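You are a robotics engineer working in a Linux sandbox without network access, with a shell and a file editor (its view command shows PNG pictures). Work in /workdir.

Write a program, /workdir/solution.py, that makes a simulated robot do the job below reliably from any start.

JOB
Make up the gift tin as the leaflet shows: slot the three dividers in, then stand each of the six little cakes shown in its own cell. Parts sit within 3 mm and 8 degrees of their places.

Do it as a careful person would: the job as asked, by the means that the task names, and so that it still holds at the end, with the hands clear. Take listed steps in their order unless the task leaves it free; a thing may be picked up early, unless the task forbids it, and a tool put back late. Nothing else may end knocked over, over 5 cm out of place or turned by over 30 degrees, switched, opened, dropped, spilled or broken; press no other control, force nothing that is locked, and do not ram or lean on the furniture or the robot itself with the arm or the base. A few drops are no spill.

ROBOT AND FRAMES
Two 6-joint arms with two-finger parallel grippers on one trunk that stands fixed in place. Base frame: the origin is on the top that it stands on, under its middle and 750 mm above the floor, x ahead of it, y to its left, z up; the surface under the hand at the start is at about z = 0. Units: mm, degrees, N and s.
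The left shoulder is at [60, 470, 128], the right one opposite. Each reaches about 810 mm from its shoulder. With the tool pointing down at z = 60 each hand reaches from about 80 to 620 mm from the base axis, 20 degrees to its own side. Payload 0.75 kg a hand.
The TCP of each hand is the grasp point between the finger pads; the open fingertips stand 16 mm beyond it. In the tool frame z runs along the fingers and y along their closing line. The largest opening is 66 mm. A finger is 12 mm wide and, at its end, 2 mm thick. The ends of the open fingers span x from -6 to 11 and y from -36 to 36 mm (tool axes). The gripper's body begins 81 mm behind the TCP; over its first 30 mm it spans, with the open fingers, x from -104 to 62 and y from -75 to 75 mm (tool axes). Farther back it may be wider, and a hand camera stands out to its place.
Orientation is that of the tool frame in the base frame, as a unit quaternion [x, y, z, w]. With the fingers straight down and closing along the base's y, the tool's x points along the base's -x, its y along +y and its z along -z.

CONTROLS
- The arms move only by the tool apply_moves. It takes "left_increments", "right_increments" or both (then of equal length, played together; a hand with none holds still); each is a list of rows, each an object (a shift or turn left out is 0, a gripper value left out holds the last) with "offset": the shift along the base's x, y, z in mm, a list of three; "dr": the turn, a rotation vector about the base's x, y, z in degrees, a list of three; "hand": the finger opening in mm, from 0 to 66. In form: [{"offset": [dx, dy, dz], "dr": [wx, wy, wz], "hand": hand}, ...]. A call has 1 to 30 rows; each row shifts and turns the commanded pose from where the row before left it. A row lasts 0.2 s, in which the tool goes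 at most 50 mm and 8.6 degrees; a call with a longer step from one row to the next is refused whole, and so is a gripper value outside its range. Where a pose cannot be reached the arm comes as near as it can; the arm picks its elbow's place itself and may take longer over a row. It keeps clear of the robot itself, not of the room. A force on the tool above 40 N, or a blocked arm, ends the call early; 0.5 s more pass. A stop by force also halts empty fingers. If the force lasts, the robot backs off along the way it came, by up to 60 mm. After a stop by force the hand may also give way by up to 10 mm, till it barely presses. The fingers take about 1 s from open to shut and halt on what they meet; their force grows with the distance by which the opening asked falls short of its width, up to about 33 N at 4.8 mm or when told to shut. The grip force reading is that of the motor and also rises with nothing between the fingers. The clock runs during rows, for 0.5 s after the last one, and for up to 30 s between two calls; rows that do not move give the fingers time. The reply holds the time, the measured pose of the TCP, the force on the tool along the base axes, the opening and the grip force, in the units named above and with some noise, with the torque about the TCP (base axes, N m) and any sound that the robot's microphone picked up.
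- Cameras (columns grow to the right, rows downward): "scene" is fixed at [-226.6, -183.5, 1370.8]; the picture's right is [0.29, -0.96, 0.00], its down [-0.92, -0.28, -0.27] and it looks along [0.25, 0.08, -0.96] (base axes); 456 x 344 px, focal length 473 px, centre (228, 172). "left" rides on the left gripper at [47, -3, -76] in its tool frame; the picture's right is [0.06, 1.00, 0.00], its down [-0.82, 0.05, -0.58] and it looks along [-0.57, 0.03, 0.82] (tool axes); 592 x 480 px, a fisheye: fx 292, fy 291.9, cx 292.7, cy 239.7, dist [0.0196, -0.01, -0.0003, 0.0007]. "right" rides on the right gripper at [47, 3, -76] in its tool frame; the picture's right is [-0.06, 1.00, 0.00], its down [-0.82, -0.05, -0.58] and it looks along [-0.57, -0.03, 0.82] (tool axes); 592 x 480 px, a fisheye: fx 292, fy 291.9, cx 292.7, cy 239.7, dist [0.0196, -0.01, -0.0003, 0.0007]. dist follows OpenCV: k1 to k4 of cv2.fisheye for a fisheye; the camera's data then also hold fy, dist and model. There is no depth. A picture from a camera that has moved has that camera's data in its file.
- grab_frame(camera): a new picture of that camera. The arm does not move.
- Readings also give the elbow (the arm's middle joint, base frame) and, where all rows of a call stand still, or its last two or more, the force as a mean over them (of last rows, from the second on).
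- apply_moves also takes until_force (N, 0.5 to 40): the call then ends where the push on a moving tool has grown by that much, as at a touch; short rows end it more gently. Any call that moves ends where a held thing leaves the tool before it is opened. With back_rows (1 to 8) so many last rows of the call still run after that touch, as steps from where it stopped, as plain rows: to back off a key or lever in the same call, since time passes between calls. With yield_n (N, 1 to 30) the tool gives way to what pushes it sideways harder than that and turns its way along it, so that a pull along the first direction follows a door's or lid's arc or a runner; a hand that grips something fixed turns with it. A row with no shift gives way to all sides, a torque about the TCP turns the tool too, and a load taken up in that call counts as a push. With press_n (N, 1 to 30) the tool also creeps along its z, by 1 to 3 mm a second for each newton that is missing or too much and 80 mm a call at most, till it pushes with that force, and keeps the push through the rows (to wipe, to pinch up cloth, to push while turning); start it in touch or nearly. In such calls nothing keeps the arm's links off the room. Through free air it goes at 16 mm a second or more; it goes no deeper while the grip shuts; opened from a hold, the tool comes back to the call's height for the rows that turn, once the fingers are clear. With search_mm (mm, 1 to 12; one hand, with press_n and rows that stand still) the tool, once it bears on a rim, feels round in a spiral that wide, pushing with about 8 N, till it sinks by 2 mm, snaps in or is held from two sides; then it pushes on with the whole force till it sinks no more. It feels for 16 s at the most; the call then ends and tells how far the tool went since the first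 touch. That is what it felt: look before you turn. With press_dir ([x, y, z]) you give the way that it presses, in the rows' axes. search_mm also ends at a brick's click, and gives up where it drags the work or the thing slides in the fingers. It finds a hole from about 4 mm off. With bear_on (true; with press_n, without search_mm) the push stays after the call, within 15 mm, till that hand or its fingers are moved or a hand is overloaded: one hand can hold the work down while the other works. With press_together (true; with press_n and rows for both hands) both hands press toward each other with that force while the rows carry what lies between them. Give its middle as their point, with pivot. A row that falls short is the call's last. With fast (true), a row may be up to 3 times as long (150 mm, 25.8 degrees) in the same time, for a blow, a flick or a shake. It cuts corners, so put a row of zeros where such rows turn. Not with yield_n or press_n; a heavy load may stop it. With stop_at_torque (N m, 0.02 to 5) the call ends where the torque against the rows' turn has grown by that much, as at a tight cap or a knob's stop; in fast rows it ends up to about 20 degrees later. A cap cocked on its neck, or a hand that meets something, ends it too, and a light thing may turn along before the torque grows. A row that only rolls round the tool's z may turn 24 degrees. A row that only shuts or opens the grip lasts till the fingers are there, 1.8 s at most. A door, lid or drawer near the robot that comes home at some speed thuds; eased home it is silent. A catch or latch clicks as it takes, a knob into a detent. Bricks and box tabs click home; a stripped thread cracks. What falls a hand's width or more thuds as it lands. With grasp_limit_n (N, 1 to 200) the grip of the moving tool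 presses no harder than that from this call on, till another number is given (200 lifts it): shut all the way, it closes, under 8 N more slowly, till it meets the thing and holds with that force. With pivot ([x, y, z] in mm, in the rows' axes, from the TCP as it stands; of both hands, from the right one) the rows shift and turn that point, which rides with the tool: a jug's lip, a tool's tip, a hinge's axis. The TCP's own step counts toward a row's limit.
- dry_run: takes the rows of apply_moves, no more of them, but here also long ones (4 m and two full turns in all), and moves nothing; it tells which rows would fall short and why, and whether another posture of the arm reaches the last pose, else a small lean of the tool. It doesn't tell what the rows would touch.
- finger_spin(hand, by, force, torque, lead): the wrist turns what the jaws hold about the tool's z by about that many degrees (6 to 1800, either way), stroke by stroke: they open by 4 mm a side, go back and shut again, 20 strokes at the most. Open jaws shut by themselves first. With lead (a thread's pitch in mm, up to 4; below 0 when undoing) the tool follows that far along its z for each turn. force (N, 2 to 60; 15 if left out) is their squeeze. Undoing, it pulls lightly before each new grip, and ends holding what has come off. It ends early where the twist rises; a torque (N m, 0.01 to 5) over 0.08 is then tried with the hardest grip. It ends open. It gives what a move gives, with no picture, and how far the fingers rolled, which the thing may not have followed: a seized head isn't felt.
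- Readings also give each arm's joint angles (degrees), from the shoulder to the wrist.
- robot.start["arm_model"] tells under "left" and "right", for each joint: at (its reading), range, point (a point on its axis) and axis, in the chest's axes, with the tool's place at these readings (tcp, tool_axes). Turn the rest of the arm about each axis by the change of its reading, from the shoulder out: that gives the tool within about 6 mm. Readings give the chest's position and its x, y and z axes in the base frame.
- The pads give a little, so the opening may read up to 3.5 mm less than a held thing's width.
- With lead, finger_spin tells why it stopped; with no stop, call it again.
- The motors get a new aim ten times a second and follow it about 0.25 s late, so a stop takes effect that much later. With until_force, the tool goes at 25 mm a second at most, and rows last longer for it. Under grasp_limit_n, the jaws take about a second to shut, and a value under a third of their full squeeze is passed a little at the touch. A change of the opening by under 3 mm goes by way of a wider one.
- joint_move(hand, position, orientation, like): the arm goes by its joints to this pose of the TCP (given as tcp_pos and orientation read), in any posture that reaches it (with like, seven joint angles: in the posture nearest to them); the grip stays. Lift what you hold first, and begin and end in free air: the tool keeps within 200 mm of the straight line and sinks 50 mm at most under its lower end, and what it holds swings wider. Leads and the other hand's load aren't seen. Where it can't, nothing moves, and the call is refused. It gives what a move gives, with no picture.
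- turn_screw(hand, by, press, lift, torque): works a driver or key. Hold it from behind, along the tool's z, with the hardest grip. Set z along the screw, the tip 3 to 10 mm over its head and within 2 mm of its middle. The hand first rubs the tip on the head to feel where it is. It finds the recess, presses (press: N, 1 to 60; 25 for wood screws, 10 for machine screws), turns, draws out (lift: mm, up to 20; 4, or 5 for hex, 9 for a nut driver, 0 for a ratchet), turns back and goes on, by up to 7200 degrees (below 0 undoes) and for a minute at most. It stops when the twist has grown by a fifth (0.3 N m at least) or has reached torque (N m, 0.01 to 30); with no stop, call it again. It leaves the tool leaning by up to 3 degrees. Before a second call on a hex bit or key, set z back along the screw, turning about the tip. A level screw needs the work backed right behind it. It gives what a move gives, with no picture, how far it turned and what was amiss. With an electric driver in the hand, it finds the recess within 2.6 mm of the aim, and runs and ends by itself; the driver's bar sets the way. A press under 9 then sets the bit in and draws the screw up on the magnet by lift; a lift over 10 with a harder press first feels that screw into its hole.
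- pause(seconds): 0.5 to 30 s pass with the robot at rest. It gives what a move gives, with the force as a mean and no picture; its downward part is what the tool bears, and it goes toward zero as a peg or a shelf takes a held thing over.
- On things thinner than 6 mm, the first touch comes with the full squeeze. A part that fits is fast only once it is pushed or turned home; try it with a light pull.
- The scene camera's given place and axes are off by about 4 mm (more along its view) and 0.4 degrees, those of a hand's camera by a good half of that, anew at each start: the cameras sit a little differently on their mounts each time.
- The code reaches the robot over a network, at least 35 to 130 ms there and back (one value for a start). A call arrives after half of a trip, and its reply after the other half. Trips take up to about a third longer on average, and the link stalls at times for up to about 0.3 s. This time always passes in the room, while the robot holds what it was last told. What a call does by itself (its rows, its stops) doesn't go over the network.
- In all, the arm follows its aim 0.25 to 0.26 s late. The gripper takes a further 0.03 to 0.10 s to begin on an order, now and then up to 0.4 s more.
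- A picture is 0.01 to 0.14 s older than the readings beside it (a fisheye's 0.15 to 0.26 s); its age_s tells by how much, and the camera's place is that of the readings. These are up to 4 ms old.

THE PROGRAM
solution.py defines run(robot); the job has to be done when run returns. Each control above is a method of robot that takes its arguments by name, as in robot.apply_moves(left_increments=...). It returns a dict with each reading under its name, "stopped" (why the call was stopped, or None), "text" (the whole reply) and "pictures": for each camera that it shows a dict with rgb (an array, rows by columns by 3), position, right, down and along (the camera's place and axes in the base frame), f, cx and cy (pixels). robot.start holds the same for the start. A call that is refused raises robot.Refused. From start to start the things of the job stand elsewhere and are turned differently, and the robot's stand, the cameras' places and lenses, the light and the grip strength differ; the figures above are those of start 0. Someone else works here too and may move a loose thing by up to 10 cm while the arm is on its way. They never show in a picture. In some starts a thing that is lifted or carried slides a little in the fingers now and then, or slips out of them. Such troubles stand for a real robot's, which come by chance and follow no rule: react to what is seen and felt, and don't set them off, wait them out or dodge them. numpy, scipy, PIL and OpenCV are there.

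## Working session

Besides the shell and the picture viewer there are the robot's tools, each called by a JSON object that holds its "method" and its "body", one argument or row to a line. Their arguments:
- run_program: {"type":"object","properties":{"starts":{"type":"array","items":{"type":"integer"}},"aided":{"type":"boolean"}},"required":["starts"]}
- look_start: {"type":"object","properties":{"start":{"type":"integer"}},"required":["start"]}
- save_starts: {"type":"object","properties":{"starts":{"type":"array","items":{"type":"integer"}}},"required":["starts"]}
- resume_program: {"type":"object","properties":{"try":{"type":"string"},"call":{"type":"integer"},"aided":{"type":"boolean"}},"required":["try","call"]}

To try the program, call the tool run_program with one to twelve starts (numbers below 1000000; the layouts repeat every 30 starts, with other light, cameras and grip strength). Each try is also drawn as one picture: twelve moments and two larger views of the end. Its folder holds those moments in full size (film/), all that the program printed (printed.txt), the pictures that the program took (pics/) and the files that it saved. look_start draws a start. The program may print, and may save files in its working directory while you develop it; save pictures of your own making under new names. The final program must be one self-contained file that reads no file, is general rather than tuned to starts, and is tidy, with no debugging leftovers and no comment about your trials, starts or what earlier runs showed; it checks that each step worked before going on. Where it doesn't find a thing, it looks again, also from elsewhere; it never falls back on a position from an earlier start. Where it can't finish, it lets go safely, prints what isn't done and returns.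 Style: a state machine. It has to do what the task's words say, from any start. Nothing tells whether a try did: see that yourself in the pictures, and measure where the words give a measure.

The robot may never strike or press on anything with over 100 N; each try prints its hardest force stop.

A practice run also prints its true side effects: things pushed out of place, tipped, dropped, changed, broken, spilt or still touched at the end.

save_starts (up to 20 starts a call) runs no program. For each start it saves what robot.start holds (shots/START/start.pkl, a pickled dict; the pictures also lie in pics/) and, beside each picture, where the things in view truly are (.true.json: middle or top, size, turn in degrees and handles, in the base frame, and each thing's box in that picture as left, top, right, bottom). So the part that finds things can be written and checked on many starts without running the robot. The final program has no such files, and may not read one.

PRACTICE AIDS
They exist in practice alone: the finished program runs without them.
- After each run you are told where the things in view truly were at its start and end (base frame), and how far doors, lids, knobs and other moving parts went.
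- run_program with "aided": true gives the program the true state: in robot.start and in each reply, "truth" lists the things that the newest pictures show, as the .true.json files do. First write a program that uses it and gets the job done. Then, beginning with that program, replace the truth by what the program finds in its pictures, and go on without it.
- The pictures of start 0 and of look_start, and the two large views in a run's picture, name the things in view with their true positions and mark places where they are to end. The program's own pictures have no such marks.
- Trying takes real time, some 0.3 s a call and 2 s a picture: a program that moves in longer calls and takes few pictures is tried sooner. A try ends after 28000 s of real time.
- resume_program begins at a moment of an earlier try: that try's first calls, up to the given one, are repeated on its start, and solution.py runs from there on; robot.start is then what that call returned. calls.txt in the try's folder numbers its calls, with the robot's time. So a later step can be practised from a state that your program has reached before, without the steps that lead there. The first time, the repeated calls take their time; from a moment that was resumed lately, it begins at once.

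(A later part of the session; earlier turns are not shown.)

```bash
cd /workdir && cat src/45_parts.py
```

```text
# ---------------------------------------------------------------- the parts

class Part:
    """A loose thing with its pose, None while unknown, and its place in the tin, None if it stays out."""

    def __init__(self, name, body, points, width):
        self.name, self.body, self.points, self.width = name, body, points, width
        self.pose = self.place = None
        self.placed = False
        self.spins = (0, 180)  # turns about its z after which it looks the same

    @property
    def solid(self):
        return self.body.carried_by(self.pose)

    def fills(self, opening):
        """Whether shut fingers that are this far apart have the part between them."""
        return 0.7 * self.width - 0.9 < opening < self.width + 8


class Divider(Part):
    """Its x runs along it and its z up."""

    SQUEEZE, GAPES, RELEASE, NEAR = 200, (26, 14), 12, 190

    def __init__(self, name, length, place):
        body = Solid(Pose(), np.array([length / 2, 1.1, 13]))
        super().__init__(name, body, body.skin(14), 2)
        self.length, self.place = length, place

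    def outline(self, eye):
        edges = []
        for one, two in itertools.combinations([X, Y, Z, -X, -Y, -Z], 2):
            middle, along = (one + two) * self.body.half, np.cross(one, two) * (self.body.half - 0.8)
            if one @ two == 0 and ((eye - middle) @ one) * ((eye - middle) @ two) < 0:
                line = middle - along, middle + along, one + two
                edges.append(straight_edges([line], gold_edge, 3 if along[0] else 1.2, gap=2))
        return edges

    def guesses(self, view):
        gold = cv2.morphologyEx((is_card(view.smooth) * view.usable > 0.5).astype(np.uint8), cv2.MORPH_CLOSE, disc(5))
        for contour in cv2.findContours(gold, cv2.RETR_EXTERNAL, cv2.CHAIN_APPROX_NONE)[0]:
            flat = view.at_height(contour[:, 0], 27)[:, :2].astype(np.float32)
            middle, sides, yaw = cv2.minAreaRect(flat)
            whole = view.shows(contour + ring(3, 0, 8)[:, :2]).all()
            if whole and abs(max(sides) - self.length) < 22 and min(sides) < 40:
                yield Pose((*middle, BOARD_TOP + 13), turn(Z * (yaw + 90 * (sides[0] < sides[1]))))

    def fit(self, views, start, screens, prior, reaches):
        match = match_edges([view.sighting(self.outline, start.moved, screens) for view in views], prior, reaches)
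        trace('  divider', match.x, match.found, match.sought)
        return match.share / 0.45, start.moved(match.x)

    def find(self, views, start, screens, supports):
        return self.fit(views, start, screens, spread(6, 6, 1.5, 1, 1, 4), (16, 10, 6, 4, 3))

    def track(self, views, start, screens, supports):
        prior = spread(2, 3, 0.4, 0.3, 0.3, 1.5) if supports else spread(3, 0.4, 3, 0.5, 3, 0.6)
        return self.fit(views, start, screens, prior, (14, 8, 4, 3))

    def misfit(self, goal):
        """The farthest that an end is from its place."""
        ends = goal.to_local(self.pose.to_world(np.outer((-0.5, 0.5), X * self.length)))
        return np.linalg.norm((np.abs(ends) - X * self.length / 2) * (1, 1, 0.6), axis=1).max()

    def grips(self):
        """Tool poses in the divider's frame, each with its awkwardness."""
        return [(abs(along) / 40 + abs(lean) / 15, pointing_down(X * along, yaw, lean) @ Pose(-TIP))
                for along in (0, -22, 22, -32, 32, -55, 55) for yaw in (0, 180) for lean in (0, -10, 10, -20, 20)
                if abs(along) < self.length / 3]


def lathe(profile):
    return np.vstack([ring(radius, height - CAKE_MIDDLE) for radius, height in profile])


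def cap(centre, lowest):
    return [(15.75 * math.cos(angle), centre + 15.75 * math.sin(angle)) for angle in np.radians(range(lowest, 91, 13))]


def zigzag():
    """The piping on a fondant, in pixels of half a millimetre."""
    along = np.linspace(-10.3, 10.3, 300)
    curve = np.c_[-8.5 * np.sin(along * np.pi / 4.55), along]
    spots = lattice(np.arange(-9, 9.1, 0.5), np.arange(-10.5, 10.6, 0.5))
    return np.exp(-np.square(spots[:, :, None] - curve).sum(-1).min(-1) / 1.5).astype(np.float32)


CAKE_MIDDLE = 16.0  # a cake's origin, over its bottom
CUP = lathe([(13.5, 0), (17, 10)])
BALL = lathe(cap(17.2, -27))
DOME = lathe([(15.7, 10)] + cap(14.3, -1))
MACARON = lathe([(16.3, 10), (16.3, 25.5), (14.5, 28.5), (11, 30)])
FONDANT = np.vstack([lathe([(8, 10), (8, 28), (6, 30)])[::2] + (x, y, 0) for x in (-6, 6) for y in (-6, 6)])
ZIGZAG = zigzag()

# Colours are (log red/green, log blue/green): as printed on the leaflet, and as iced, with its leeway.
Flavour = namedtuple("Flavour", "shape printed colour leeway brightness")
FLAVOURS = {
    "pink fondant": Flavour(FONDANT, (0.26, 0.1), (0.29, 0.12), (0.2, 0.16), (55, 400)),
    "lemon fondant": Flavour(FONDANT, (0.05, -0.69), (0.07, -1.15), (0.2, 0.52), (45, 400)),
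    "chocolate truffle": Flavour(BALL, (0.21, -0.1), (0.36, -0.22), (0.125, 0.16), (20, 125)),
    "coconut ball": Flavour(BALL, (-0.06, -0.08), (-0.07, -0.03), (0.08, 0.06), (80, 400)),
    "green macaron": Flavour(MACARON, (-0.32, -0.66), (-0.32, -0.62), (0.17, 0.3), (45, 400)),
    "purple macaron": Flavour(MACARON, (0.2, 0.45), (0.23, 0.56), (0.2, 0.26), (45, 400)),
    "raspberry dome": Flavour(DOME, (0.86, 0.07), (1.15, 0.05), (0.62, 0.55), (35, 400)),
    "apricot dome": Flavour(DOME, (0.42, -0.7), (0.46, -0.9), (0.24, 0.46), (45, 400)),
}


class Crop:
    """The part of a view around a place, resampled in mm on a plane that faces the camera."""

    GRID = lattice(*2 * [np.linspace(-30, 30, 51)], [0])[:, :, 0]
    DIRECTIONS = ring(1, 0)[:, :2]
    REACHES = (DIRECTIONS @ GRID[..., :2].reshape(-1, 2).T).astype(np.float32)

    def __init__(self, view, place, screens):
        self.frame = facing(place, view.camera.p - place)
        self.distance = math.dist(view.camera.p, place)
        grid = self.frame.to_world(self.GRID)
        self.rgb = cv2.GaussianBlur(view.sample(view.project(grid)), (0, 0), 0.6)
        self.open = view.sees(grid, screens)

    def silhouette(self, points, softness):
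        """How much of each spot the convex hull of the points covers."""
        local = self.frame.to_local(points)
        flat = local[:, :2] / (1 - local[:, 2:] / self.distance)
        beyond = (self.REACHES - (flat @ self.DIRECTIONS.T).max(0)[:, None].astype(np.float32)).max(0)
        return ramp(beyond, softness, -softness).reshape(self.open.shape)


class Cake(Part):
    """Its z runs from the paper cup to the top; a fondant's piped strokes run along its x."""

    SQUEEZE, GAPES, RELEASE, NEAR = 8, (22, 12, 6), 5, 170
    LEANS = (0, -15, 15, -30, 25, 35, -45, -55)
    HELD_AT = TIP - Z * 4.5

    def __init__(self, name):
        self.flavour = FLAVOURS[name]
        shape = self.flavour.shape
        super().__init__(name, Solid(Pose(), (17, 17, 16), True), np.vstack([CUP, shape]), np.ptp(shape[:, 0]))
        self.square = shape is FONDANT
        if not self.square:
            self.spins = range(0, 360, 15)

    def coloured(self, rgb):
        r, b, v = chroma(rgb)
        (red, blue), (red_leeway, blue_leeway), (dimmest, brightest) = self.flavour[2:]
        off = np.hypot((r - red) / red_leeway, (b - blue) / blue_leeway)
        return ramp(off, 1.25, 0.85) * ramp(v, 0.8 * dimmest, dimmest) * ramp(v, 1.15 * brightest, brightest)

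    def guesses(self, view):
        icing = cv2.morphologyEx((self.coloured(view.smooth) * view.usable > 0.5).astype(np.uint8), cv2.MORPH_OPEN, disc(3))
        _, _, stats, centres = cv2.connectedComponentsWithStats(cv2.morphologyEx(icing, cv2.MORPH_CLOSE, disc(7)))
        for pixels, place in zip(stats[1:, cv2.CC_STAT_AREA], view.at_height(centres[1:], 25)):
            if 100 < pixels * (math.dist(place, view.camera.p) / view.focal[0]) ** 2 < 1400:
                yield Pose(place)

    def evidence(self, crop):
        """Where the crop shows this cake's icing, and where icing or a paper cup."""
        icing = ndimage.grey_opening(self.coloured(crop.rgb), 3)
        whole = ndimage.grey_opening(np.maximum(icing, is_cup(crop.rgb)), 2)
        decoration = disc(3 if self.flavour.shape is BALL else 7)
        return np.array([cv2.morphologyEx(layer, cv2.MORPH_CLOSE, decoration) for layer in (icing, whole)])

    def draw(self, crop, pose, softness):
        """The evidence that the cake would give in this pose."""
        icing, cup = (crop.silhouette(pose.to_world(points), softness) for points in (self.flavour.shape, CUP))
        from_above = crop.frame.R[:, 2] @ pose.R[:, 2] > 0
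        return np.array([icing if from_above else icing * (1 - cup), np.minimum(icing + cup, 1)])

    def fit(self, crops, start, supports, free=False):
        """Shift a pose, and if free also turn it, till the cake looks as the crops show it and rests on something."""
        seen = np.array([self.evidence(crop) for crop in crops])
        weights = np.array([crop.open * np.clip(whole + is_board(crop.rgb) + is_wood(crop.rgb), 0.3, 1)
                            for crop, (_, whole) in zip(crops, seen)])[:, None]
        steps = np.eye(6)[[True, True, True, free, free, self.square]]
        feet = self.points if free or start.tilt > 1 else -CAKE_MIDDLE * Z[None]

        def misses(x, softness):
            pose = start.moved(x @ steps)
            miss = (np.array([self.draw(crop, pose, softness) for crop in crops]) - seen) * weights
            miss[:, 1] *= np.where(miss[:, 1] > 0, 1.2, 0.8)  # other things are dark too
            return np.r_[miss.ravel(), x / 12, 5 * clearance(supports, pose.to_world(feet)) if supports else x / 2]

        x = np.zeros(len(steps))
        for softness in (5, 4, 4, 3, 3, 2, 2, 1.5, 1.5):
            miss = misses(x, softness)
            slopes = np.array([misses(x + step, softness) - miss for step in np.eye(len(x)) / 10]) * 10
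            x -= np.linalg.solve(slopes @ slopes.T, slopes @ miss)
        pose = start.moved(x @ steps)
        drawn = np.array([self.draw(crop, pose, 1.5) * crop.open for crop in crops])
        iced = (drawn * seen)[:, 0].sum() / (drawn[:, 0].sum() + 10)
        return (1 - np.square(misses(x, 1.5)).sum() / (drawn.sum() + 1)) * min(2 * iced, 1) / 0.7, pose

    def find(self, views, start, screens, supports):
        crops = [Crop(view, start.p, screens) for view in views]
        quality, pose = max((self.fit(crops, Pose(start.p).spun(yaw), supports) for yaw in (0, 45)[:1 + self.square]), key=first)
        fits = [(quality + 0.043, self.turned_to_piping(views, pose))]
        if quality < 1.36:
            lying = [Pose(start.p, turn(Z * yaw) @ turn(Y * 95)) for yaw in range(0, 360, 90)]
            fits += [self.fit(crops, guess, supports, free=True) for guess in [pose] + lying]
        trace('  cake', self.name, len(views), *(f'{0.7 * q:.3f}/{p.tilt:.0f}' for q, p in fits))
        return max(fits, key=first)

    def track(self, views, start, screens, supports):
        quality, pose = self.fit([Crop(view, start.p, screens) for view in views], start, supports)
        return quality, self.turned_to_piping(views, Pose(pose.p, start.R))

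    def turned_to_piping(self, views, pose):
        if not self.square or pose.tilt > 10:
            return pose
        top = lattice(*2 * [np.arange(-15, 15.1, 0.5)], [14.5])[:, :, 0]

        def likeness(yaw):
            faces = (view.sample(view.project(pose.spun(yaw).to_world(top)))[..., 1] for view in views)
            return sum(np.abs(cv2.matchTemplate(face, ZIGZAG, cv2.TM_CCOEFF_NORMED)).max() ** 2 for face in faces)

        rough = max(range(-90, 90, 6), key=likeness)
        return pose.spun(max(range(rough - 4, rough + 5), key=likeness))

    def misfit(self, goal):
        """The distance from its place, or the like for a turn: 8 degrees count as 3 mm."""
        twist = wrap(heading(self.pose.R[:, 0]) - heading(goal.R[:, 0]), 180) * self.square
        return max(math.dist(self.pose.p, goal.p), math.hypot(twist, self.pose.tilt) * 3 / 8)

    def grips(self):
        """Tool poses in the cake's frame, each with its awkwardness. A tipped cake is best taken across its axis."""
        tipped = self.pose.tilt > (45 if self.square else 5)
        level = Pose(self.pose.p).spun(heading(self.pose.R[:, 2 if tipped else 0]))
        return [(abs(lean) / 25 + (3 * (yaw % 90 > 0) + (yaw % 180 > 0)) * tipped,
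                 self.pose.inverse() @ level @ pointing_down((0, 0, 0), yaw, lean) @ Pose(-self.HELD_AT))
                for yaw in range(0, 360, 90 if self.square else 15) for lean in self.LEANS]
```

```bash
cd /workdir && cat src/50_scene.py src/60_moves.py
```

```text
# ---------------------------------------------------------------- the scene

class Scene:
    """What is known of where things are. The board, as first seen, fixes the frame."""

    def __init__(self, robot):
        readings = dict(robot.start)
        self.robot = robot
        self.arms = [Arm(robot, side, readings) for side in ("left", "right")]
        self.board = self.tin = self.leaflet = None
        self.tin_doubt = spread(4, 4, 3)
        self.stand = Pose()
        self.dividers = [Divider("long divider", 176, LONG_SLOT)] + [Divider("short divider", 117, slot) for slot in SHORT_SLOTS]
        self.cakes = [Cake(name) for name in FLAVOURS]
        self.clips = {}

    def other(self, arm):
        return self.arms[arm is self.arms[0]]

    def arms_by_nearness(self, place):
        return sorted(self.arms, key=lambda arm: math.dist(arm.linkage.shoulder, place))

    def furniture(self):
        """The stand, the arms' bases, and the leaflet or, till it is found, all the room that it may take."""
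        leaflets = [self.leaflet] if self.leaflet else [self.board @ Pose((BOARD_HALF[0], y, 0)) for y in (-400, 0, 400)]
        groups = [(STAND, self.stand)] + [(LEAFLET, pose) for pose in leaflets]
        groups += [(ARM_BASE, Pose(arm.linkage.shoulder * (1, 1, 0))) for arm in self.arms]
        return [solid.carried_by(pose) for solids, pose in groups for solid in solids]

    def parts(self, but=None):
        return [part for part in self.dividers + self.cakes if part.pose and part is not but]

    def screens(self, but=None):
        """All that stands up from the table, the board or the tin's floor."""
        return self.furniture() + [wall.carried_by(self.tin) for wall in TIN_WALLS] + [part.solid for part in self.parts(but)]

    def solids(self, but=None):
        return [*ROOM, BOARD.carried_by(self.board), TIN_BASE.carried_by(self.tin), *self.clips.values()] + self.screens(but)

    def overview(self):
        return View(self.robot.grab_frame(camera="scene")["pictures"]["scene"])

    def find_board(self, view):
        _, board = view.find_pattern([(is_board(view.smooth) - is_wood(view.smooth), (0, 0), BOARD_HALF)],
                                     (270, 0, BOARD_TOP), 300, range(-45, 46, 3), 8)
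        match = match_edges([view.sighting(board_outline, board.slid)], spread(15, 15, 3), (12, 6, 3))
        if match.share > 0.3:
            self.board = board.slid(match.x)
        return match.share > 0.3

    def find_tin(self, view):
        rgb = view.smooth
        green = is_tin(rgb) * ramp(chroma(rgb)[0], -0.12, -0.2)
        score, tin = view.find_pattern([(is_lining(rgb) * ramp(rgb.max(-1), 100, 130) - 4 * green, (0, 0), (50, 80)),
                                        (5 * green - is_board(rgb) - is_wood(rgb), (0, 0), (64, 93))],
                                       self.board.p + Z * 22, 130, range(-90, 90, 5), 3)
        if score > 0.9:
            self.tin, self.tin_doubt = tin, spread(4, 4, 3)
        return score > 0.9

    def find_stand(self, views):
        match = match_edges([view.sighting(stand_outline, lambda x: Pose((*x, 0))) for view in views], spread(8, 8), (20, 10, 5, 3))
        self.stand = Pose((*match.x, 0))
        trace('stand', match.x, match.found, match.sought)

    def find_leaflet(self, views):
        paper = is_paper(views[-1].smooth) - is_wood(views[-1].smooth) - is_board(views[-1].smooth)
        score, foot = views[-1].find_pattern([(paper, (12, 0), (8, SHEET_HALF)), (-paper, (-8, 0), (8, SHEET_HALF))],
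                                             self.board.to_world(X * 170), 220, range(-20, 21, 2))
        match = match_edges([view.sighting(lambda eye: [SHEET_EDGES], lambda x: foot.slid(x) @ SHEET) for view in views],
                            spread(10, 20, 3), (30, 20, 10, 5, 3))
        trace('leaflet', score, foot, match.x, match.found, match.sought)
        if score > 1.2 and match.share > 0.6:
            self.leaflet = foot.slid(match.x)

    def read_panel(self, view):
        """The cakes that the leaflet shows in the six cells, or None if they can't be told."""
        shown = []
        for cell in CELLS:
            spots = (np.vstack([ring(radius, 0) for radius in (5, 8, 11)]) + cell.p * (1, 1, 0)) * PANEL_SCALE
            pixels = view.project((self.leaflet @ PANEL).to_world(spots))
            colours = view.sample(pixels)
            colour = chroma(np.median(colours[colours.sum(1) >= np.median(colours.sum(1))], 0))[:2]
            off, cake = min(((math.dist(colour, cake.flavour.printed), cake) for cake in self.cakes), key=first)
            trace('  panel', cake.name, off)
            if off > 0.22 or cake in shown or not view.shows(pixels).all():
                return None
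            shown.append(cake)
        return shown

    def look(self, *arms):
        """Take a picture with each hand, and learn from them where the hands and the tin truly are."""
        views = [arm.photograph() for arm in arms]
        tools = [arm.pose for arm in arms]
        blocks = [np.arange(6) + 3 + 6 * k for k in range(len(arms))]
        for arm in self.arms:
            if arm.held:
                arm.held.pose = arm.pose @ arm.grip.inverse()
        screens = self.furniture() + [part.solid for part in self.parts()]

        def sightings(arm, view, tool, block):
            def seen(x):
                return (tool.nudged(x[block]) @ arm.mount).inverse()

            arm.mask_gripper(view)
            view.screens = self.other(arm).solids()
            return [Sighting(view, board_outline, lambda x: seen(x) @ self.board, screens),
                    Sighting(view, tin_outline, lambda x: seen(x) @ self.tin.slid(x), screens)]

        prior = linalg.block_diag(self.tin_doubt, *(arm.calibration.doubt(arm.joints) for arm in arms))
        unsure = np.sqrt(np.diag(prior).max())
        match = match_edges(sum(map(sightings, arms, views, tools, blocks), []), prior,
                            (45, 30, 15, 6, 3) if unsure > 3.5 else (16, 8, 4, 3))
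        trace('look', ''.join(a.side[0] for a in arms), match.x, match.found, match.sought)
        if match.found[1::2].sum() < 0.2 * match.sought[1::2].sum() - 10:
            raise TinMoved("the tin is not where it was")
        self.move_tin(self.tin.slid(match.x))
        self.tin_doubt = np.linalg.inv(match.information + match.stiffness)[:3, :3] + spread(0.2, 0.2, 0.08)
        for arm, view, tool, block in zip(arms, views, tools, blocks):
            information, pull = match.about(block)
            true = tool.nudged(match.x[block])
            arm.calibration.learn(arm.joints, information, pull + information @ (true.step_from(arm.reading) - match.x[block]))
            view.camera = true @ arm.mount
        return views

    def move_tin(self, pose):
        for part in self.parts():
            if part.placed:
                part.pose = pose @ self.tin.inverse() @ part.pose
        self.tin = pose

    def locate(self, part, views):
        """Find a part in the views, where it was or else anywhere. It is lost if it should be seen and isn't."""
        screens = self.screens(part)

        def showing(pose):
            return [view for view in views if math.dist(view.camera.p, pose.p) < 420
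                    and view.sees(pose.to_world(part.points), screens).mean() > 0.6]

        def fitted(pose):
            return part.find(showing(pose), pose, screens, self.solids(part))

        if part.pose and not showing(part.pose):
            return
        fits = [fitted(part.pose) if part.pose else (0, None)]
        taken = [other.pose for other in self.parts(part)]
        for guess in (guess for view in views if fits[0][0] < 1.15 for guess in part.guesses(view)):
            if all(math.dist(guess.p, pose.p) > 15 for pose in taken) and math.dist(guess.p, self.board.p) < 500 and showing(guess):
                fits.append(fitted(guess))
                taken.append(guess)
        quality, pose = max(fits, key=first)
        if part.pose or pose: trace(' locate', part.name, part.pose, '->', pose, float(quality))
        part.pose = pose if quality > 1 else None

    def track(self, part, views, held=False):
        """Follow a part through a small move; tells whether it was found."""
        quality, pose = part.track(views, part.pose, self.screens(part), [] if held else self.solids(part))
        trace(' track', part.name, pose, pose.step_from(part.pose), quality)
        if quality > 1:
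            part.pose = pose
        return quality > 1


# ---------------------------------------------------------------- planning moves

# grip is the tool's pose in the part's frame; goal is the part's pose, in the tin's frame if in_tin.
Plan = namedtuple("Plan", "arm grip opening goal in_tin")

HOVER = 32.0  # how far back along the fingers the hand stops before and after a grip


def hovering(tool, distance=HOVER):
    return tool @ Pose(-Z * distance)


class Planner:
    """Chooses routes, viewpoints and grips that keep the arms clear of the scene."""

    def __init__(self, scene):
        self.scene = scene

    @staticmethod
    def room(arm, q, opening, solids):
        """The least gap around the hand, less an allowance for its less well known parts."""
        tool, tips = arm.pose_at(q), finger_skin(opening)
        if arm.held:
            tips = np.vstack([tips, arm.grip.to_local(arm.held.points)])
        return min(clearance(solids, tool.to_world(tips)), clearance(solids, tool.to_world(HAND_SKIN)) - 4,
                   clearance(solids, arm.forearm(q).to_world(FOREARM_SKIN)) - 15)

    def obstacles(self, arm):
        return self.scene.solids(arm.held) + self.scene.other(arm).solids()

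    def route(self, arm, goal):
        """Postures that lead to a tool pose, with more room the farther they are from its ends; None if there are none."""
        solids, here = self.obstacles(arm), arm.pose
        start, end = arm.joints, arm.solve(goal)
        ends = [(pose.p, self.room(arm, q, arm.opening, solids)) for pose, q in ((here, start), (goal, end))]

        def raised(pose, height):
            return np.clip(arm.solve(pose.shifted(Z * max(height - pose.p[2], 0))), *arm.linkage.limits.T)

        def drawn_in(q):
            return np.r_[q[0], -6, 95, 0, 80, q[5]]

        def between(a, b):
            length = math.dist(arm.linkage.tool(a).p, arm.linkage.tool(b).p)
            return list(np.linspace(a, b, int(max(length / 28, np.abs(b - a).max() / 7)) + 2)[1:])

        def free(q):
            needed = min(20, *(room + 0.2 * math.dist(place, arm.pose_at(q).p) for place, room in ends))
            return self.room(arm, q, arm.opening, solids) > needed - 2

        inside = [drawn_in(start), drawn_in(end)]
        for height, detour in ((0, []), (90, []), (170, []), (90, inside), (170, inside), (120, [arm.solve(arm.home)])):
            corners = [start, raised(here, height), *detour, raised(goal, height), end]
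            path = sum((between(a, b) for a, b in zip(corners, corners[1:]) if b is end or np.abs(b - a).max() > 0.1), [])
            if all(map(free, path)):
                return path
        return None

    def travel(self, arm, goal):
        path = self.route(arm, goal)
        if path is None:
            raise Trouble(f"no free way for the {arm.side} arm")
        arm.follow(path)

    def park(self, arm):
        if np.linalg.norm(arm.home.step_from(arm.pose)) > 30:
            self.travel(arm, arm.home)

    def aim(self, arm, points, distance, dislike, but=None):
        """Bring a hand's camera to where it sees the points; dislike rates the direction from them to it."""
        middle = points.mean(0)
        solids = self.obstacles(arm)
        screens = self.scene.screens(but) + self.scene.other(arm).solids()
        here, options = arm.joints, []
        for yaw, lean, off_axis, farther in itertools.product(range(0, 360, 15), (25, 10, -5, -20, -35, -50), (8, 22), (1, 1.3)):
            axes = pointing_down(middle, yaw, lean).R
            back = -axes @ turn(Y * -off_axis)[:, 2]
            tool = Pose(middle + back * distance * farther - axes @ arm.mount.p, axes)
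            q = arm.linkage.joints(tool)
            if arm.linkage.margin(q) > 4:
                framed = arm.last_view.shows(arm.last_view.pixels((tool @ arm.mount).to_local(points)))
                options.append((dislike(back) + 10 * (1 - framed.mean()) + 2 * farther + np.abs(q - here).max() / 200, tool))

        @functools.cache
        def hindrance(tool):
            if self.room(arm, arm.solve(tool), arm.opening, solids) < 25:
                return math.inf
            return 10 * hidden(screens, (tool @ arm.mount).p, points).mean()

        for _ in range(6):
            cost, tool = cheapest(options, hindrance)
            path = tool and self.route(arm, tool)
            trace(' aim', arm.side, middle, float(cost), tool, bool(path))
            if path:
                arm.follow(path)
                return True
            options = [option for option in options if tool and math.dist(option[1].p, tool.p) > 50]
        return False

    def choose(self, part, goals):
        """The easiest Plan that takes the part to one of goals(arm, grip): (cost, pose, in_tin) each."""
        solids, known = self.scene.solids(part), {}

        def strain(arm, tool, opening):
            key = arm.side, opening, *np.round(tool.p / 2), *np.round(30 * tool.R.ravel())
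            if key not in known:
                postures = [arm.solve(pose) for pose in (tool, hovering(tool), tool.shifted(Z * 40))]
                margin = min(map(arm.linkage.margin, postures))
                room = min(self.room(arm, q, opening, solids) for q in postures) if margin > 0 else 0
                roll = np.abs(postures[0][[3, 5]]).sum()
                known[key] = 8 / room + 2 * ramp(margin, 15, 0) + roll / 200 if room > 0.5 else math.inf
            return known[key]

        best = math.inf, None
        for (awkward, grip), arm in itertools.product(sorted(part.grips(), key=first), self.scene.arms):
            if awkward < best[0]:
                taking, opening = cheapest([(0.7 * k, part.width + gape) for k, gape in enumerate(part.GAPES)],
                                           lambda opening: strain(arm, part.pose @ grip, opening))
                if awkward + taking < best[0]:
                    putting, goal = cheapest(goals(arm, grip), lambda goal: strain(
                        arm, (self.scene.tin if goal[1] else Pose()) @ goal[0] @ grip, part.width + part.RELEASE))
                    if awkward + taking + putting < best[0]:
                        best = awkward + taking + putting, Plan(arm, grip, opening, *goal)
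        trace(' choose', part.name, float(best[0]), len(known))
        return best[1]

    def into(self, part, place):
        return self.choose(part, lambda arm, grip: [(0, (place.spun(angle), True)) for angle in part.spins])

    def free_spots(self, cake):
        """A few roomy spots on the board or the table, well off the board's edge, each with its cost."""
        scene, spots = self.scene, []
        things = scene.screens(cake) + list(scene.clips.values())
        for x, y in itertools.product(range(-260, 101, 20), range(-300, 301, 20)):
            inside = min(BOARD_HALF[0] - abs(x), BOARD_HALF[1] - abs(y))
            spot = scene.board.to_world((x, y, BOARD_TOP * (inside > 0)))
            room = clearance(things, spot[None] + Z * CAKE_MIDDLE, 80)
            if abs(inside) >= 30 and room > 38 and TIN_BASE.carried_by(scene.tin).distance(spot) > 0 and spot[0] > 30:
                spots.append((100 / room + 0.5 * (inside < 0) + math.dist(spot, cake.pose.p) / 300, spot))
        chosen = []
        for cost, spot in sorted(spots, key=first):
            if all(math.dist(spot, other) > 70 for _, other in chosen):
                chosen.append((cost, spot))
        return chosen[:5]

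    def aside(self, cake):
        """A plan that stands a cake on a free spot, or else lays it there with its top toward the arm."""
        spots = self.free_spots(cake)

        def goals(arm, grip):
            for lean in cake.LEANS:
                level = Pose(R=pointing_down((0, 0, 0), 0, lean).R @ grip.R.T)
                if level.tilt < 22 or abs(level.tilt - cake.pose.tilt) < 8:
                    height = -level.to_world(cake.points)[:, 2].min()
                    for (cost, spot), yaw in itertools.product(spots, range(0, 360, 30)):
                        goal = Pose(spot + Z * height, turn(Z * yaw) @ level.R)
                        askew = abs(wrap(heading(goal.R[:, 2]) - heading(arm.linkage.shoulder - spot)))
                        yield cost + (level.tilt / 6 if level.tilt < 22 else 14 + askew / 20), (goal, False)

        return self.choose(cake, goals)
```

```bash
cd /workdir && cat src/70_job.py src/dev_head.py src/dev_main.py dev/lib.py dev/build.sh
```

```text
# ---------------------------------------------------------------- the job

class State(Enum):
    PREPARE = auto()
    SURVEY = auto()
    READ_LEAFLET = auto()
    NEXT_PART = auto()
    FIND = auto()
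    PLAN = auto()
    PICK = auto()
    CARRY = auto()
    SLOT_IN = auto()
    SET_DOWN = auto()
    RELEASE = auto()
    FINAL_CHECK = auto()
    RECOVER = auto()
    FIND_TIN = auto()
    GIVE_UP = auto()
    FINISH = auto()
    DONE = auto()


def from_slant(angle):
    """Rates the direction to a camera by how far it is from so many degrees off the vertical."""
    return lambda back: abs(angle_between(back, Z) - angle) / 10


def from_direction(direction):
    return lambda back: angle_between(back, np.array(direction, float)) / 15


class Job:
    """The state machine. Each state is the method of its name and returns the next state."""

    GOOD_FIT = 2.0

    def __init__(self, robot):
        self.robot = robot
        self.scene = Scene(robot)
        self.planner = Planner(self.scene)
        self.order = list(self.scene.dividers)
        self.part = self.plan_ = None
        self.setbacks = Counter()

    def run(self):
        state = State.PREPARE
        while state is not State.DONE:
            trace('STATE', state.name, self.part and self.part.name)
            try:
                state = getattr(self, state.name.lower())()
            except (Trouble, self.robot.Refused) as trouble:
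                print(f"{state.name.lower()}: {trouble}")
                trace('TROUBLE', trouble)
                state = self.after(state, trouble)
        undone = [part.name for part in self.order if not part.placed] + ["the cakes"] * (len(self.order) == 3)
        print("Not done: " + ", ".join(undone) if undone else "The gift tin is made up.")

    def after(self, state, trouble):
        self.setbacks[self.part] += 1
        if state in (State.GIVE_UP, State.FINISH):
            return State.DONE
        if self.setbacks[self.part] > 5:
            return State.GIVE_UP
        if self.part is None:
            return State.PREPARE
        return State.FIND_TIN if isinstance(trouble, TinMoved) else State.RECOVER

    # ---- getting to know the table

    def prepare(self):
        for arm in self.scene.arms:
            arm.line(arm.home, 40)
            if not arm.find_mount(arm.photograph()):
                raise Trouble(f"the {arm.side} camera does not see its fingers")
            arm.mask_gripper(arm.last_view)
        return State.SURVEY

    def survey(self):
        scene = self.scene
        overview = scene.overview()
        if not (scene.find_board(overview) and scene.find_tin(overview)):
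            raise Trouble("the board and the tin are not in sight")
        trace('BOARD', scene.board)
        views = []
        for arm in scene.arms:
            side = np.sign(arm.home.p[1])
            self.planner.travel(arm, pointing_down(scene.board.to_world((0, side * 200, 200)), -side * 70, 15))
            views += scene.look(arm)
            arm.gain = views[-1].gain
            self.planner.travel(arm, pointing_down(scene.board.to_world((0, side * 120, 190)), -side * 80))
            views += scene.look(arm)
            if self.planner.aim(arm, ring(STAND_RADIUS + 10, 20, 12), 280, from_direction((1, side, 1.5))):
                views += scene.look(arm)
            self.planner.park(arm)
        scene.find_stand(views)
        for part in scene.dividers + scene.cakes:
            scene.locate(part, views)
        return State.READ_LEAFLET

    def read_leaflet(self):
        scene, views = self.scene, []
        for y in (40, -100, 180):
            foot = scene.board.to_world(np.linspace((170, y - 260, 0), (170, y + 260, 0), 15))
            views += self.look_at(foot, 260, from_direction((-1, 0, 1)))
            scene.find_leaflet(views)
            if scene.leaflet:
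                panel = (scene.leaflet @ PANEL).to_world([cell.p * (1, 1, 0) for cell in CELLS])
                views += self.look_at(panel, 200, from_direction((-1, 0, 0.7)))
                cakes = scene.read_panel(views[-1])
                if cakes:
                    for cake, cell in zip(cakes, CELLS):
                        cake.place = cell
                    self.order += cakes
                    return State.NEXT_PART
        raise Trouble("the leaflet can't be read")

    def look_at(self, points, distance, dislike, but=None):
        """A picture by the nearer hand if it can get there, else by the other one, as a list."""
        for arm in self.scene.arms_by_nearness(points.mean(0)):
            self.planner.park(self.scene.other(arm))
            if self.planner.aim(arm, points, distance, dislike, but):
                return self.scene.look(arm)
        return []

    # ---- one part after the other

    def next_part(self):
        self.part = next((part for part in self.order if not part.placed), None)
        return State.FIND if self.part else State.FINAL_CHECK

    def find(self):
        """Look closely at the part; if it isn't there, search the table outward from where it was."""
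        scene, part = self.scene, self.part
        last_seen = part.pose.p if part.pose else np.mean([other.pose.p for other in scene.parts() if type(other) is type(part)]
                                                          + [scene.board.p], 0)
        spots = scene.board.to_world(lattice((-300, -150, 20), range(-340, 341, 170), [20]).reshape(-1, 3))
        spots = sorted((spot for spot in spots if spot[0] > -60), key=lambda spot: math.dist(spot, last_seen))
        for spot in [last_seen] + spots:
            if part.pose and self.inspect(part):
                return State.PLAN
            views = self.look_at(spot + ring(110, 0, 12), 270, from_slant(10), part)
            for other in scene.dividers + scene.cakes:
                if not other.placed:
                    scene.locate(other, views)
        raise Trouble(f"the {part.name} is nowhere to be seen")

    def inspect(self, part):
        """Measure a part, and the loose things near it, in two close pictures from different sides."""
        views = []

        def dislike(back):
            alike = sum(ramp(angle_between(back, view.camera.p - part.pose.p), 45, 0) for view in views)
            if isinstance(part, Divider):
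                return 6 * alike + from_slant(45)(back) + 3 * abs(back @ part.pose.R[:, 0])
            return 6 * alike + from_slant(25)(back)

        for _ in range(2):
            views += self.look_at(part.pose.to_world(part.body.skin(40)), part.NEAR, dislike, part)
        for other in [part] + [cake for cake in self.scene.cakes if not cake.placed and cake is not part]:
            self.scene.locate(other, views)
        return bool(views and part.pose)

    def plan(self):
        scene, part = self.scene, self.part
        misfit = part.misfit(scene.tin @ part.place)
        trace('MISFIT', part.name, misfit, (scene.tin @ part.place).inverse() @ part.pose)
        if misfit < self.GOOD_FIT:
            part.placed = True
            return State.NEXT_PART
        if isinstance(part, Divider):
            scene.clips.setdefault(part, Solid(part.pose.shifted(-Z * part.pose.p[2]), (part.length / 2, 7, 16)))
            self.plan_ = self.planner.into(part, part.place)
            if not self.plan_ and part is scene.dividers[1]:
                self.plan_ = self.planner.into(part, scene.dividers[2].place)  # the other arm takes it on from there
        else:
            self.plan_ = part.pose.tilt < 5 and self.planner.into(part, part.place) or self.planner.aside(part)
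        if not self.plan_:
            raise Trouble(f"there is no way to take the {part.name}")
        self.setbacks[part] += 0.5
        if self.setbacks[part] > 5:
            return State.GIVE_UP
        trace('PLAN', self.plan_.arm.side, part.pose @ self.plan_.grip, self.plan_.opening, self.goal @ self.plan_.grip, self.goal)
        return State.PICK

    @property
    def goal(self):
        return self.scene.tin @ self.plan_.goal if self.plan_.in_tin else self.plan_.goal

    def pick(self):
        scene, part, (arm, grip, opening, *_) = self.scene, self.part, self.plan_
        self.planner.park(scene.other(arm))
        arm.set_fingers(opening)
        self.planner.travel(arm, hovering(part.pose @ grip, HOVER + 15))
        planned = part.pose.p
        for _ in range(3):
            arm.settle(hovering(part.pose @ grip), 1.5)
            if not scene.track(part, scene.look(arm)) or math.dist(part.pose.p, planned) > 8:
                raise Trouble(f"the {part.name} is no longer where it was")
            if math.dist(hovering(part.pose @ grip).p, arm.pose.p) < 3:
                break
        arm.settle(part.pose @ grip, 1.2, 6)
        arm.set_fingers(0, part.SQUEEZE)
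        trace('GRIP', arm.opening, arm.readings[arm.side + '_grip_force'], (part.pose @ grip).step_from(arm.pose))
        if not part.fills(arm.opening):
            raise Trouble(f"the fingers missed the {part.name}")
        offset = arm.pose.to_local(part.pose.p)
        arm.held, arm.grip = part, Pose((offset[0], grip.inverse().p[1], offset[2]), grip.R.T).inverse()
        return State.CARRY

    def check_hold(self):
        arm = self.plan_.arm
        if not self.part.fills(arm.opening):
            raise Trouble(f"the {self.part.name} slipped out of the fingers")

    def carry(self):
        arm, part = self.plan_.arm, self.part
        low = arm.pose.to_world(arm.grip.to_local(part.points))[:, 2].min()
        arm.line(arm.pose.shifted(Z * max(50 - low, 0)), 8)
        self.check_hold()
        self.planner.travel(arm, Pose((*self.goal.p[:2], 70), self.goal.R) @ arm.grip)
        self.check_hold()
        return State.SLOT_IN if isinstance(part, Divider) else State.SET_DOWN

    def watch(self, pose):
        """Have the free hand watch the held part at this pose from the side. Returns the arms that see it."""
        arm, part = self.plan_.arm, self.part
        other = self.scene.other(arm)
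        part.pose = arm.pose @ arm.grip.inverse()
        across = arm.pose.R[:, 1 if isinstance(part, Divider) else 0]
        watching = self.planner.aim(other, pose.to_world(part.body.skin(40)), part.NEAR + 30,
                                    lambda back: from_slant(50)(back) + 5 * (1 - abs(back @ across)), part)
        return (arm, other) if watching else (arm,)

    def measure_hold(self, arms):
        """See how the part sits in the fingers now."""
        arm = arms[0]
        views = self.scene.look(*arms)
        self.part.pose = arm.pose @ arm.grip.inverse()
        self.check_hold()
        if not self.scene.track(self.part, views, held=True):
            raise Trouble(f"the {self.part.name} is not seen in the fingers")
        arm.grip = self.part.pose.inverse() @ arm.pose

    def align(self, arms, offset, tolerance):
        """Bring the held part to its goal, moved by offset, by sight."""
        arm = arms[0]
        for attempt in range(5):
            arm.settle(self.goal @ offset @ arm.grip)
            self.measure_hold(arms)
            trace('ALIGN', self.part.misfit(self.goal @ offset), Pose().step_from(self.part.pose.inverse() @ self.goal @ offset))
            if self.part.misfit(self.goal @ offset) < tolerance + 0.2 * attempt:
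                return
        raise Trouble(f"the {self.part.name} could not be lined up")

    def slot_in(self):
        """Dip one end into the tin, ease it against the wall there, then lower the other end and push home."""
        arm, part = self.plan_.arm, self.part

        def stage(along, height, dip):
            return Pose((along, 0, height), turn(Y * math.degrees(dip / part.length)))

        arms = self.watch(self.goal @ stage(0, 33, 0))
        self.measure_hold(arms)
        self.align(arms, stage(-1.5, 33, 7), 1.3)
        for step in (stage(-1.5, 24, 7), stage(0.7, 24, 7), stage(0.7, 15, 0)):
            arm.line(self.goal @ step @ arm.grip, 2, touching=True)
            trace(' stage', Pose().step_from((arm.pose @ arm.grip.inverse()).inverse() @ self.goal @ step))
        self.scene.tin_doubt += spread(1, 1, 0.5)
        self.measure_hold(arms)
        trace('DIPPED', part.misfit(self.goal @ stage(0, 15, 0)), Pose().step_from(part.pose.inverse() @ self.goal))
        if part.misfit(self.goal @ stage(0, 15, 0)) > 5:
            raise Trouble(f"the {part.name} caught on the tin")
        arm.line(self.goal @ stage(0, -2, 0) @ arm.grip, 3, touching=True)
        trace('SEATED', Pose().step_from((arm.pose @ arm.grip.inverse()).inverse() @ self.goal))
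        return State.RELEASE

    def set_down(self):
        arm = self.plan_.arm
        if self.plan_.in_tin:
            arms = self.watch(self.goal.shifted(Z * 40))
            self.measure_hold(arms)
            arm.settle(self.goal.shifted(Z * 32) @ arm.grip, 1.5)
            self.align(arms, Pose(Z * 6), 1.2)
        else:
            self.scene.look(arm)
            arm.settle(self.goal.shifted(Z * 6) @ arm.grip, 2)
        arm.line(self.goal.shifted(-Z) @ arm.grip, 2, touching=True)
        trace('SEATED', Pose().step_from((arm.pose @ arm.grip.inverse()).inverse() @ self.goal))
        return State.RELEASE

    def release(self):
        arm, part = self.plan_.arm, self.part
        arm.set_fingers(part.width + part.RELEASE + 12 * (not self.plan_.in_tin))
        arm.held = None
        part.pose = self.goal
        self.withdraw(arm)
        return State.FIND

    def withdraw(self, arm):
        """Back an empty hand out along its fingers, and open it once it is clear."""
        height = arm.pose.to_world(TIP)[2]
        if height < 55:
            arm.line(hovering(arm.pose).shifted(Z * max(55 - hovering(arm.pose).to_world(TIP)[2], 0)), 6)
        arm.set_fingers(OPEN)
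        self.scene.tin_doubt += spread(1, 1, 0.5)

    def final_check(self):
        return State.FINISH

    def recover(self):
        for arm in self.scene.arms:
            if arm.held and arm.held.fills(arm.opening):
                return State.CARRY
            if arm.held:
                arm.held.pose = Pose((*arm.pose.p[:2], 25))
            elif arm.pose.to_world(TIP)[2] < 55:
                arm.set_fingers(arm.opening + 6)
            arm.held = None
            self.withdraw(arm)
        return State.FIND

    def find_tin(self):
        return State.GIVE_UP

    def give_up(self):
        return State.FINISH

    def finish(self):
        for arm in self.scene.arms:
            self.planner.park(arm)
        return State.DONE


def run(robot):
    Job(robot).run()
import pickle as _pickle, time as _time, traceback as _tb
np.set_printoptions(precision=2, suppress=True, linewidth=260)
_DEV = dict(calls=[], views=[], out=None, robot=None, truth={}, now={}, pics=0, snaps=[])
def _fmt(x):
    if isinstance(x, (float, np.floating)): return '%.2f' % x
    if isinstance(x, Pose): return '<%.1f %.1f %.1f y%.1f t%.1f>' % (*x.p, heading(x.R[:, 0]), x.tilt)
    if isinstance(x, np.ndarray): return '[' + ' '.join(('%.1f' if x.dtype.kind == 'f' else '%d') % v for v in x.ravel()) + ']'
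    return str(x)
def trace(*a):
    n = _DEV['robot'].n if _DEV['robot'] else 0
    line = '[%d p%d] ' % (n, _DEV['pics']) + ' '.join(map(_fmt, a))
    if _DEV['out']: _DEV['out'].write(line + '\n'); _DEV['out'].flush()
_vinit = View.__init__
def _view_init(s, picture, gain=None):
    _vinit(s, picture, gain); s.index = picture.get('index')
    if s.index is not None: _DEV['views'].append(s)
View.__init__ = _view_init
class _Rec:
    def __init__(s, robot):
        s._r = robot; s.start = {k: v for k, v in robot.start.items() if k != 'truth'}; s.Refused = robot.Refused; s.n = 0
        _DEV['calls'].append(('start', {}, s._slim(robot.start)))
    def _slim(s, r):
        r = dict(r)
        if r.get('pictures'): r['pictures'] = {c: {k: v for k, v in p.items() if k != 'rgb'} for c, p in r['pictures'].items()}
        return r
    def __getattr__(s, name):
        if name.startswith('_'): raise AttributeError(name)
        def f(**k):
            s.n += 1
            try:
                r = getattr(s._r, name)(**k)
            except s.Refused as e:
                _DEV['calls'].append((name, k, str(e))); trace('REFUSED', e); raise
            if name == 'grab_frame':
                _DEV['pics'] += 1; r['pictures'][k['camera']]['index'] = _DEV['pics']
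            _DEV['calls'].append((name, k, s._slim(r)))
            extra = [l for l in r.get('text', '').split('\n') if not l.startswith(('left_', 'right_', 'time_s', 'chest', 'taken')) and 'joints allow' not in l and l.strip()]
            if extra: trace('TEXT', ' | '.join(extra)[:500])
            for t in r.get('truth') or []:
                if 'size' in t and name == 'grab_frame':
                    key = (t['name'], tuple(t['centre']), t['yaw'], t['tilt'])
                    if key not in _DEV['truth']:
                        _DEV['truth'][key] = 1; trace('   TRUE', t['name'], np.array(t['centre'], int), int(t['yaw']), t['tilt'])
            return {k: v for k, v in r.items() if k != 'truth'}
        return f
def _dev_run(robot, body, save=True):
    _DEV['out'] = _DEV['out'] or open('trace.txt', 'w'); rec = _DEV['robot'] = _Rec(robot)
    for t in robot.start.get('truth') or []:
        if 'size' in t: _DEV['truth'][(t['name'], tuple(t['centre']), t['yaw'], t['tilt'])] = 1
    t0, c0 = _time.time(), _time.process_time()
    try:
        body(rec)
    except Exception:
        trace(_tb.format_exc()); print(_tb.format_exc()[-900:])
    finally:
        trace('real', _time.time() - t0, 'cpu', _time.process_time() - c0)
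        views = {v.index: (v.camera.p, v.camera.R, np.packbits(v.usable), v.gain) for v in _DEV['views']}
        if save: _pickle.dump((_DEV['calls'], views), open('calls.pkl', 'wb'))
_run = run
def run(robot): _dev_run(robot, _run)
import glob,pickle,sys,json,time
sys.path.insert(0,'/workdir/dev')
from mont import mont,gam
for _f in sorted(glob.glob('/workdir/src/[1-9]*.py'))+['/workdir/src/dev_head.py']:
    exec(compile(open(_f).read(),_f,'exec'))
def shot(n): return pickle.load(open(f'/workdir/shots/{n}/start.pkl','rb'))
def shot_truth(n):
    T={}
    for f in glob.glob(f'/workdir/shots/{n}/pics/*.true.json'):
        d=json.load(open(f))
        for t in (d if isinstance(d,list) else d['things']):
            if 'size' in t: T[t['name']+(str(round(t['centre'][1])) if 'short' in t['name'] else '')]=t
    return T
def bgr(v,g=0.8): return gam(np.clip(v.rgb[...,::-1],0,255),g).copy()
def draw(im,px,col=(0,0,255),s=1,r=0):
    for p in np.asarray(px).reshape(-1,2):
        cv2.circle(im,tuple(np.round(((p+.5)*s-.5)*16).astype(int).tolist()),int(16*max(r,.6)),col,-1,cv2.LINE_AA,4)
def poly(im,px,col=(0,0,255),s=1,closed=True):
    cv2.polylines(im,[np.round(((np.asarray(px).reshape(-1,2)+.5)*s-.5)*16).astype(np.int32)],closed,col,1,cv2.LINE_AA,4)
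def up(im,s): return cv2.resize(im,None,fx=s,fy=s,interpolation=cv2.INTER_CUBIC)
def load_run(name):
    run=glob.glob('/workdir/runs/'+name)[0]
    calls,views=pickle.load(open(run+'/calls.pkl','rb'))
    files=[f for f in sorted(glob.glob(run+'/pics/*.png')) if not f.split('/')[-1].startswith('000')]
    grabs=[(i,c) for i,c in enumerate(calls) if c[0]=='grab_frame']
    V={}
    for k,((i,c),f) in enumerate(zip(grabs,files),1):
        cam=c[1]['camera']
        assert f.endswith(cam+'.png'),(f,cam)
        if k in views: V[k]=(f,c,i,cam,views[k])
    class L(dict):
        def __missing__(s,k):
            f,c,i,cam,(p,R,us,gain)=V[k]
            pic=dict(c[2]['pictures'][cam]);pic['rgb']=cv2.imread(f)[...,::-1];pic['index']=None
            v=View(pic,gain);v.gain=gain;v.rgb=(pic['rgb']*gain).astype(np.float32);v.smooth=cv2.GaussianBlur(v.rgb,(0,0),.8);v.camera=Pose(p,R);v.index=k;v.side=cam;v.call=i;v.truth=c[2].get('truth')
            v.usable=np.unpackbits(us)[:v.usable.size].reshape(v.usable.shape)
            s[k]=v;return v
    return calls,L()
cd /workdir; cat src/[1-9]*.py src/dev_head.py src/dev_main.py > solution.py; python -c "import solution"
```

```bash
cd /workdir && for s in 2 1; do echo == $s; grep -n "STATE NEXT_PART" runs/012_start$s/trace.txt | tail -1; done; awk '/STATE FIND pink/{f=1} f' runs/012_start2/trace.txt | cut -c1-200 | head -70
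```

```text
== 2
266:[141 p46] STATE NEXT_PART short divider
== 1
289:[176 p55] STATE NEXT_PART short divider
[141 p46] STATE FIND pink fondant
[142 p46]  aim right [89.1 -77.3 16.0] 2.58 <105.3 -93.2 94.1 y-45.0 t175.0> True
[145 p47] look r [-0.1 -0.0 -0.1 0.6 -0.1 0.5 -0.0 -0.1 0.1] [0 63] [22 101]
[145 p47]  aim right [89.1 -77.3 16.0] 2.94 <66.5 -77.4 94.1 y180.0 t175.0> True
[147 p48] look r [0.0 0.0 0.0 -0.4 0.0 -0.1 0.0 0.0 -0.0] [20 36] [55 148]
[147 p48]   cake pink fondant 2 1.005/0
[147 p48]  locate pink fondant <89.1 -77.3 16.0 y56.3 t0.0> -> <91.5 -75.1 16.1 y12.1 t0.0> 1.44
[147 p48]   cake chocolate truffle 1 0.898/0 0.870/10 0.827/39 0.758/78 0.760/65 0.780/67
[147 p48]  locate chocolate truffle <303.4 -178.6 23.9 y0.0 t0.0> -> <308.5 -175.0 23.9 y0.0 t0.0> 1.28
[147 p48]   cake coconut ball 1 -0.338/0 -0.178/32 0.275/27 -0.842/71 -0.416/113 -0.365/97
[147 p48]  locate coconut ball <395.9 -16.3 24.6 y0.0 t0.0> -> <336.4 -26.0 58.8 y-27.7 t26.7> 0.39
[147 p48]   cake green macaron 1 0.975/0 0.946/6 0.845/74 0.830/53 0.882/75 0.905/76
[147 p48]  locate green macaron <192.5 7.6 24.5 y0.0 t0.0> -> <193.9 9.1 23.9 y0.0 t0.0> 1.39
[147 p48]   cake purple macaron 1 0.845/0 0.801/2 0.709/43 0.726/87 0.755/61 0.663/88
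[147 p48]  locate purple macaron <216.9 -132.6 23.8 y0.0 t0.0> -> <220.3 -130.5 23.9 y0.0 t0.0> 1.21
[147 p48]   cake raspberry dome 1 0.955/0 0.925/1 0.742/52 0.860/54 0.865/95 0.834/67
[147 p48]  locate raspberry dome <273.2 -117.1 24.0 y0.0 t0.0> -> <276.3 -114.9 24.0 y0.0 t0.0> 1.36
[147 p48]   cake apricot dome 1 0.968/0 0.933/2 0.783/48 0.828/77 0.820/99 0.692/96
[147 p48]  locate apricot dome <362.8 -132.7 23.9 y0.0 t0.0> -> <365.4 -130.7 23.9 y0.0 t0.0> 1.38
[147 p48] STATE PLAN pink fondant
[147 p48] MISFIT pink fondant 274.44 <-230.4 -148.6 -11.9 y12.4 t0.0>
[147 p48]  choose pink fondant 2.95 207
[147 p48] PLAN left <94.5 -74.5 27.6 y-167.9 t180.0> 50.00 <325.9 72.1 39.5 y179.7 t180.0> <322.8 72.1 28.0 y-0.3 t0.0>
[147 p48] STATE PICK pink fondant
[153 p49] look l [-0.0 -0.0 0.0 -1.3 0.2 -0.4 -0.0 0.0 -0.0] [5 43] [47 161]
[153 p49]  track pink fondant <90.8 -74.9 16.0 y13.1 t0.0> [-0.7 0.3 -0.1 0.0 0.0 1.0] 1.40
[155 p49] GRIP 28.10 6.30 [0.0 -1.3 3.2 -0.2 0.1 -0.1]
[155 p49] STATE CARRY pink fondant
[157 p49] STATE SET_DOWN pink fondant
[157 p49]  aim right [322.7 72.1 68.0] 7.04 <188.6 72.0 173.4 y180.0 t145.0> True
[160 p50]    TRUE pink fondant cake [323 63 76] 88 1
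[161 p51] look lr [0.1 -0.6 -0.0 -0.4 0.2 -0.0 -0.0 -0.0 -0.0 0.3 0.8 0.1 -0.1 0.0 -0.0] [9 70 84 229] [9 89 91 308]
[161 p51]  track pink fondant <324.3 72.8 74.5 y-5.2 t0.4> [0.2 0.0 -0.9 0.0 -0.0 -5.0] 1.04
[168 p52]    TRUE pink fondant cake [321 62 36] 94 0
[169 p53]    TRUE pink fondant cake [321 61 36] 94 0
[169 p53] look lr [0.0 -0.1 -0.0 -0.1 0.1 0.2 -0.0 -0.1 0.0 0.2 0.0 0.0 -0.0 -0.0 -0.0] [9 40 76 196] [9 57 81 265]
[169 p53]  track pink fondant <320.7 71.5 38.3 y-69.2 t0.1> [-1.5 0.3 4.0 -0.0 -0.1 -69.0] 0.87
[169 p53] TROUBLE the pink fondant is not seen in the fingers
[169 p53] STATE RECOVER pink fondant
[169 p53] STATE CARRY pink fondant
[171 p53] STATE SET_DOWN pink fondant
[171 p53]  aim right [322.9 71.4 68.0] 7.05 <223.1 71.3 116.5 y180.0 t130.0> True
[173 p54]    TRUE pink fondant cake [323 61 73] 89 3
[174 p55] look lr [-0.0 -0.0 -0.0 0.0 0.0 -0.0 0.0 -0.0 0.0 -0.4 -0.0 -0.5 0.0 -0.0 -0.0] [8 49 56 150] [9 95 85 288]
[174 p55]  track pink fondant <323.4 70.7 73.9 y0.8 t0.2> [-0.6 0.2 1.9 -0.0 0.0 1.0] 1.13
[177 p56]    TRUE pink fondant cake [323 61 33] 88 2
[178 p57] look lr [-0.0 0.1 -0.0 -0.1 -0.1 0.1 -0.0 -0.0 0.0 0.0 -0.0 -0.1 -0.0 -0.0 0.0] [8 37 54 136] [8 54 71 252]
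[178 p57]  track pink fondant <323.3 71.7 34.4 y-5.3 t0.1> [0.2 0.9 -0.1 0.0 0.0 -5.0] 0.72
[178 p57] TROUBLE the pink fondant is not seen in the fingers
[178 p57] STATE RECOVER pink fondant
[178 p57] STATE CARRY pink fondant
[180 p57] STATE SET_DOWN pink fondant
[180 p57]  aim right [322.9 71.4 68.0] 8.23 <223.1 71.2 116.5 y180.0 t130.0> True
[182 p58]    TRUE pink fondant cake [323 61 70] 88 3
[183 p59] look lr [-0.1 0.0 -0.0 0.0 -0.1 0.2 -0.0 -0.0 0.0 -0.0 0.0 0.0 -0.0 -0.0 0.0] [8 47 55 147] [8 91 79 285]
[183 p59]  track pink fondant <323.3 71.1 70.4 y18.4 t0.2> [0.4 -0.0 -0.7 -0.0 0.1 19.0] 1.08
[188 p60]    TRUE pink fondant cake [323 64 31] 68 12
[189 p61] look lr [0.1 -0.1 0.0 -0.2 0.5 -0.0 -0.0 0.0 -0.1 -0.1 0.0 -0.1 -0.0 0.0 0.0] [9 32 54 133] [9 48 71 258]
[189 p61]  track pink fondant <322.3 74.9 32.6 y-92.2 t0.3> [-0.3 2.3 -0.8 0.1 0.4 -92.0] 0.66
[189 p61] TROUBLE the pink fondant is not seen in the fingers
[189 p61] STATE RECOVER pink fondant
[189 p61] STATE CARRY pink fondant
[191 p61] STATE SET_DOWN pink fondant
[191 p61]  aim right [322.9 71.2 68.0] 8.93 <226.6 45.3 116.5 y-165.0 t130.0> True
[193 p62]    TRUE pink fondant cake [323 63 67] 68 12
[194 p63] look lr [-0.1 0.0 0.0 -0.1 -0.1 0.0 -0.0 0.0 0.0 -0.2 0.1 -0.3 -0.0 -0.0 -0.1] [9 35 55 133] [9 73 77 251]
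[194 p63]  track pink fondant <322.9 73.8 67.8 y-73.4 t0.2> [-0.1 2.5 -1.8 -0.2 0.2 -73.0] 1.06
[198 p64]    TRUE pink fondant cake [324 62 32] 141 11
[199 p65] look lr [-0.0 0.0 0.0 0.2 0.2 -0.3 0.1 -0.1 -0.2 0.0 -0.1 0.0 -0.0 -0.0 -0.0] [29 37 50 122] [31 106 72 220]
[199 p65]  track pink fondant <322.8 70.9 36.6 y-24.5 t0.5> [0.0 -0.8 3.2 -0.1 0.2 -24.0] 0.64
```

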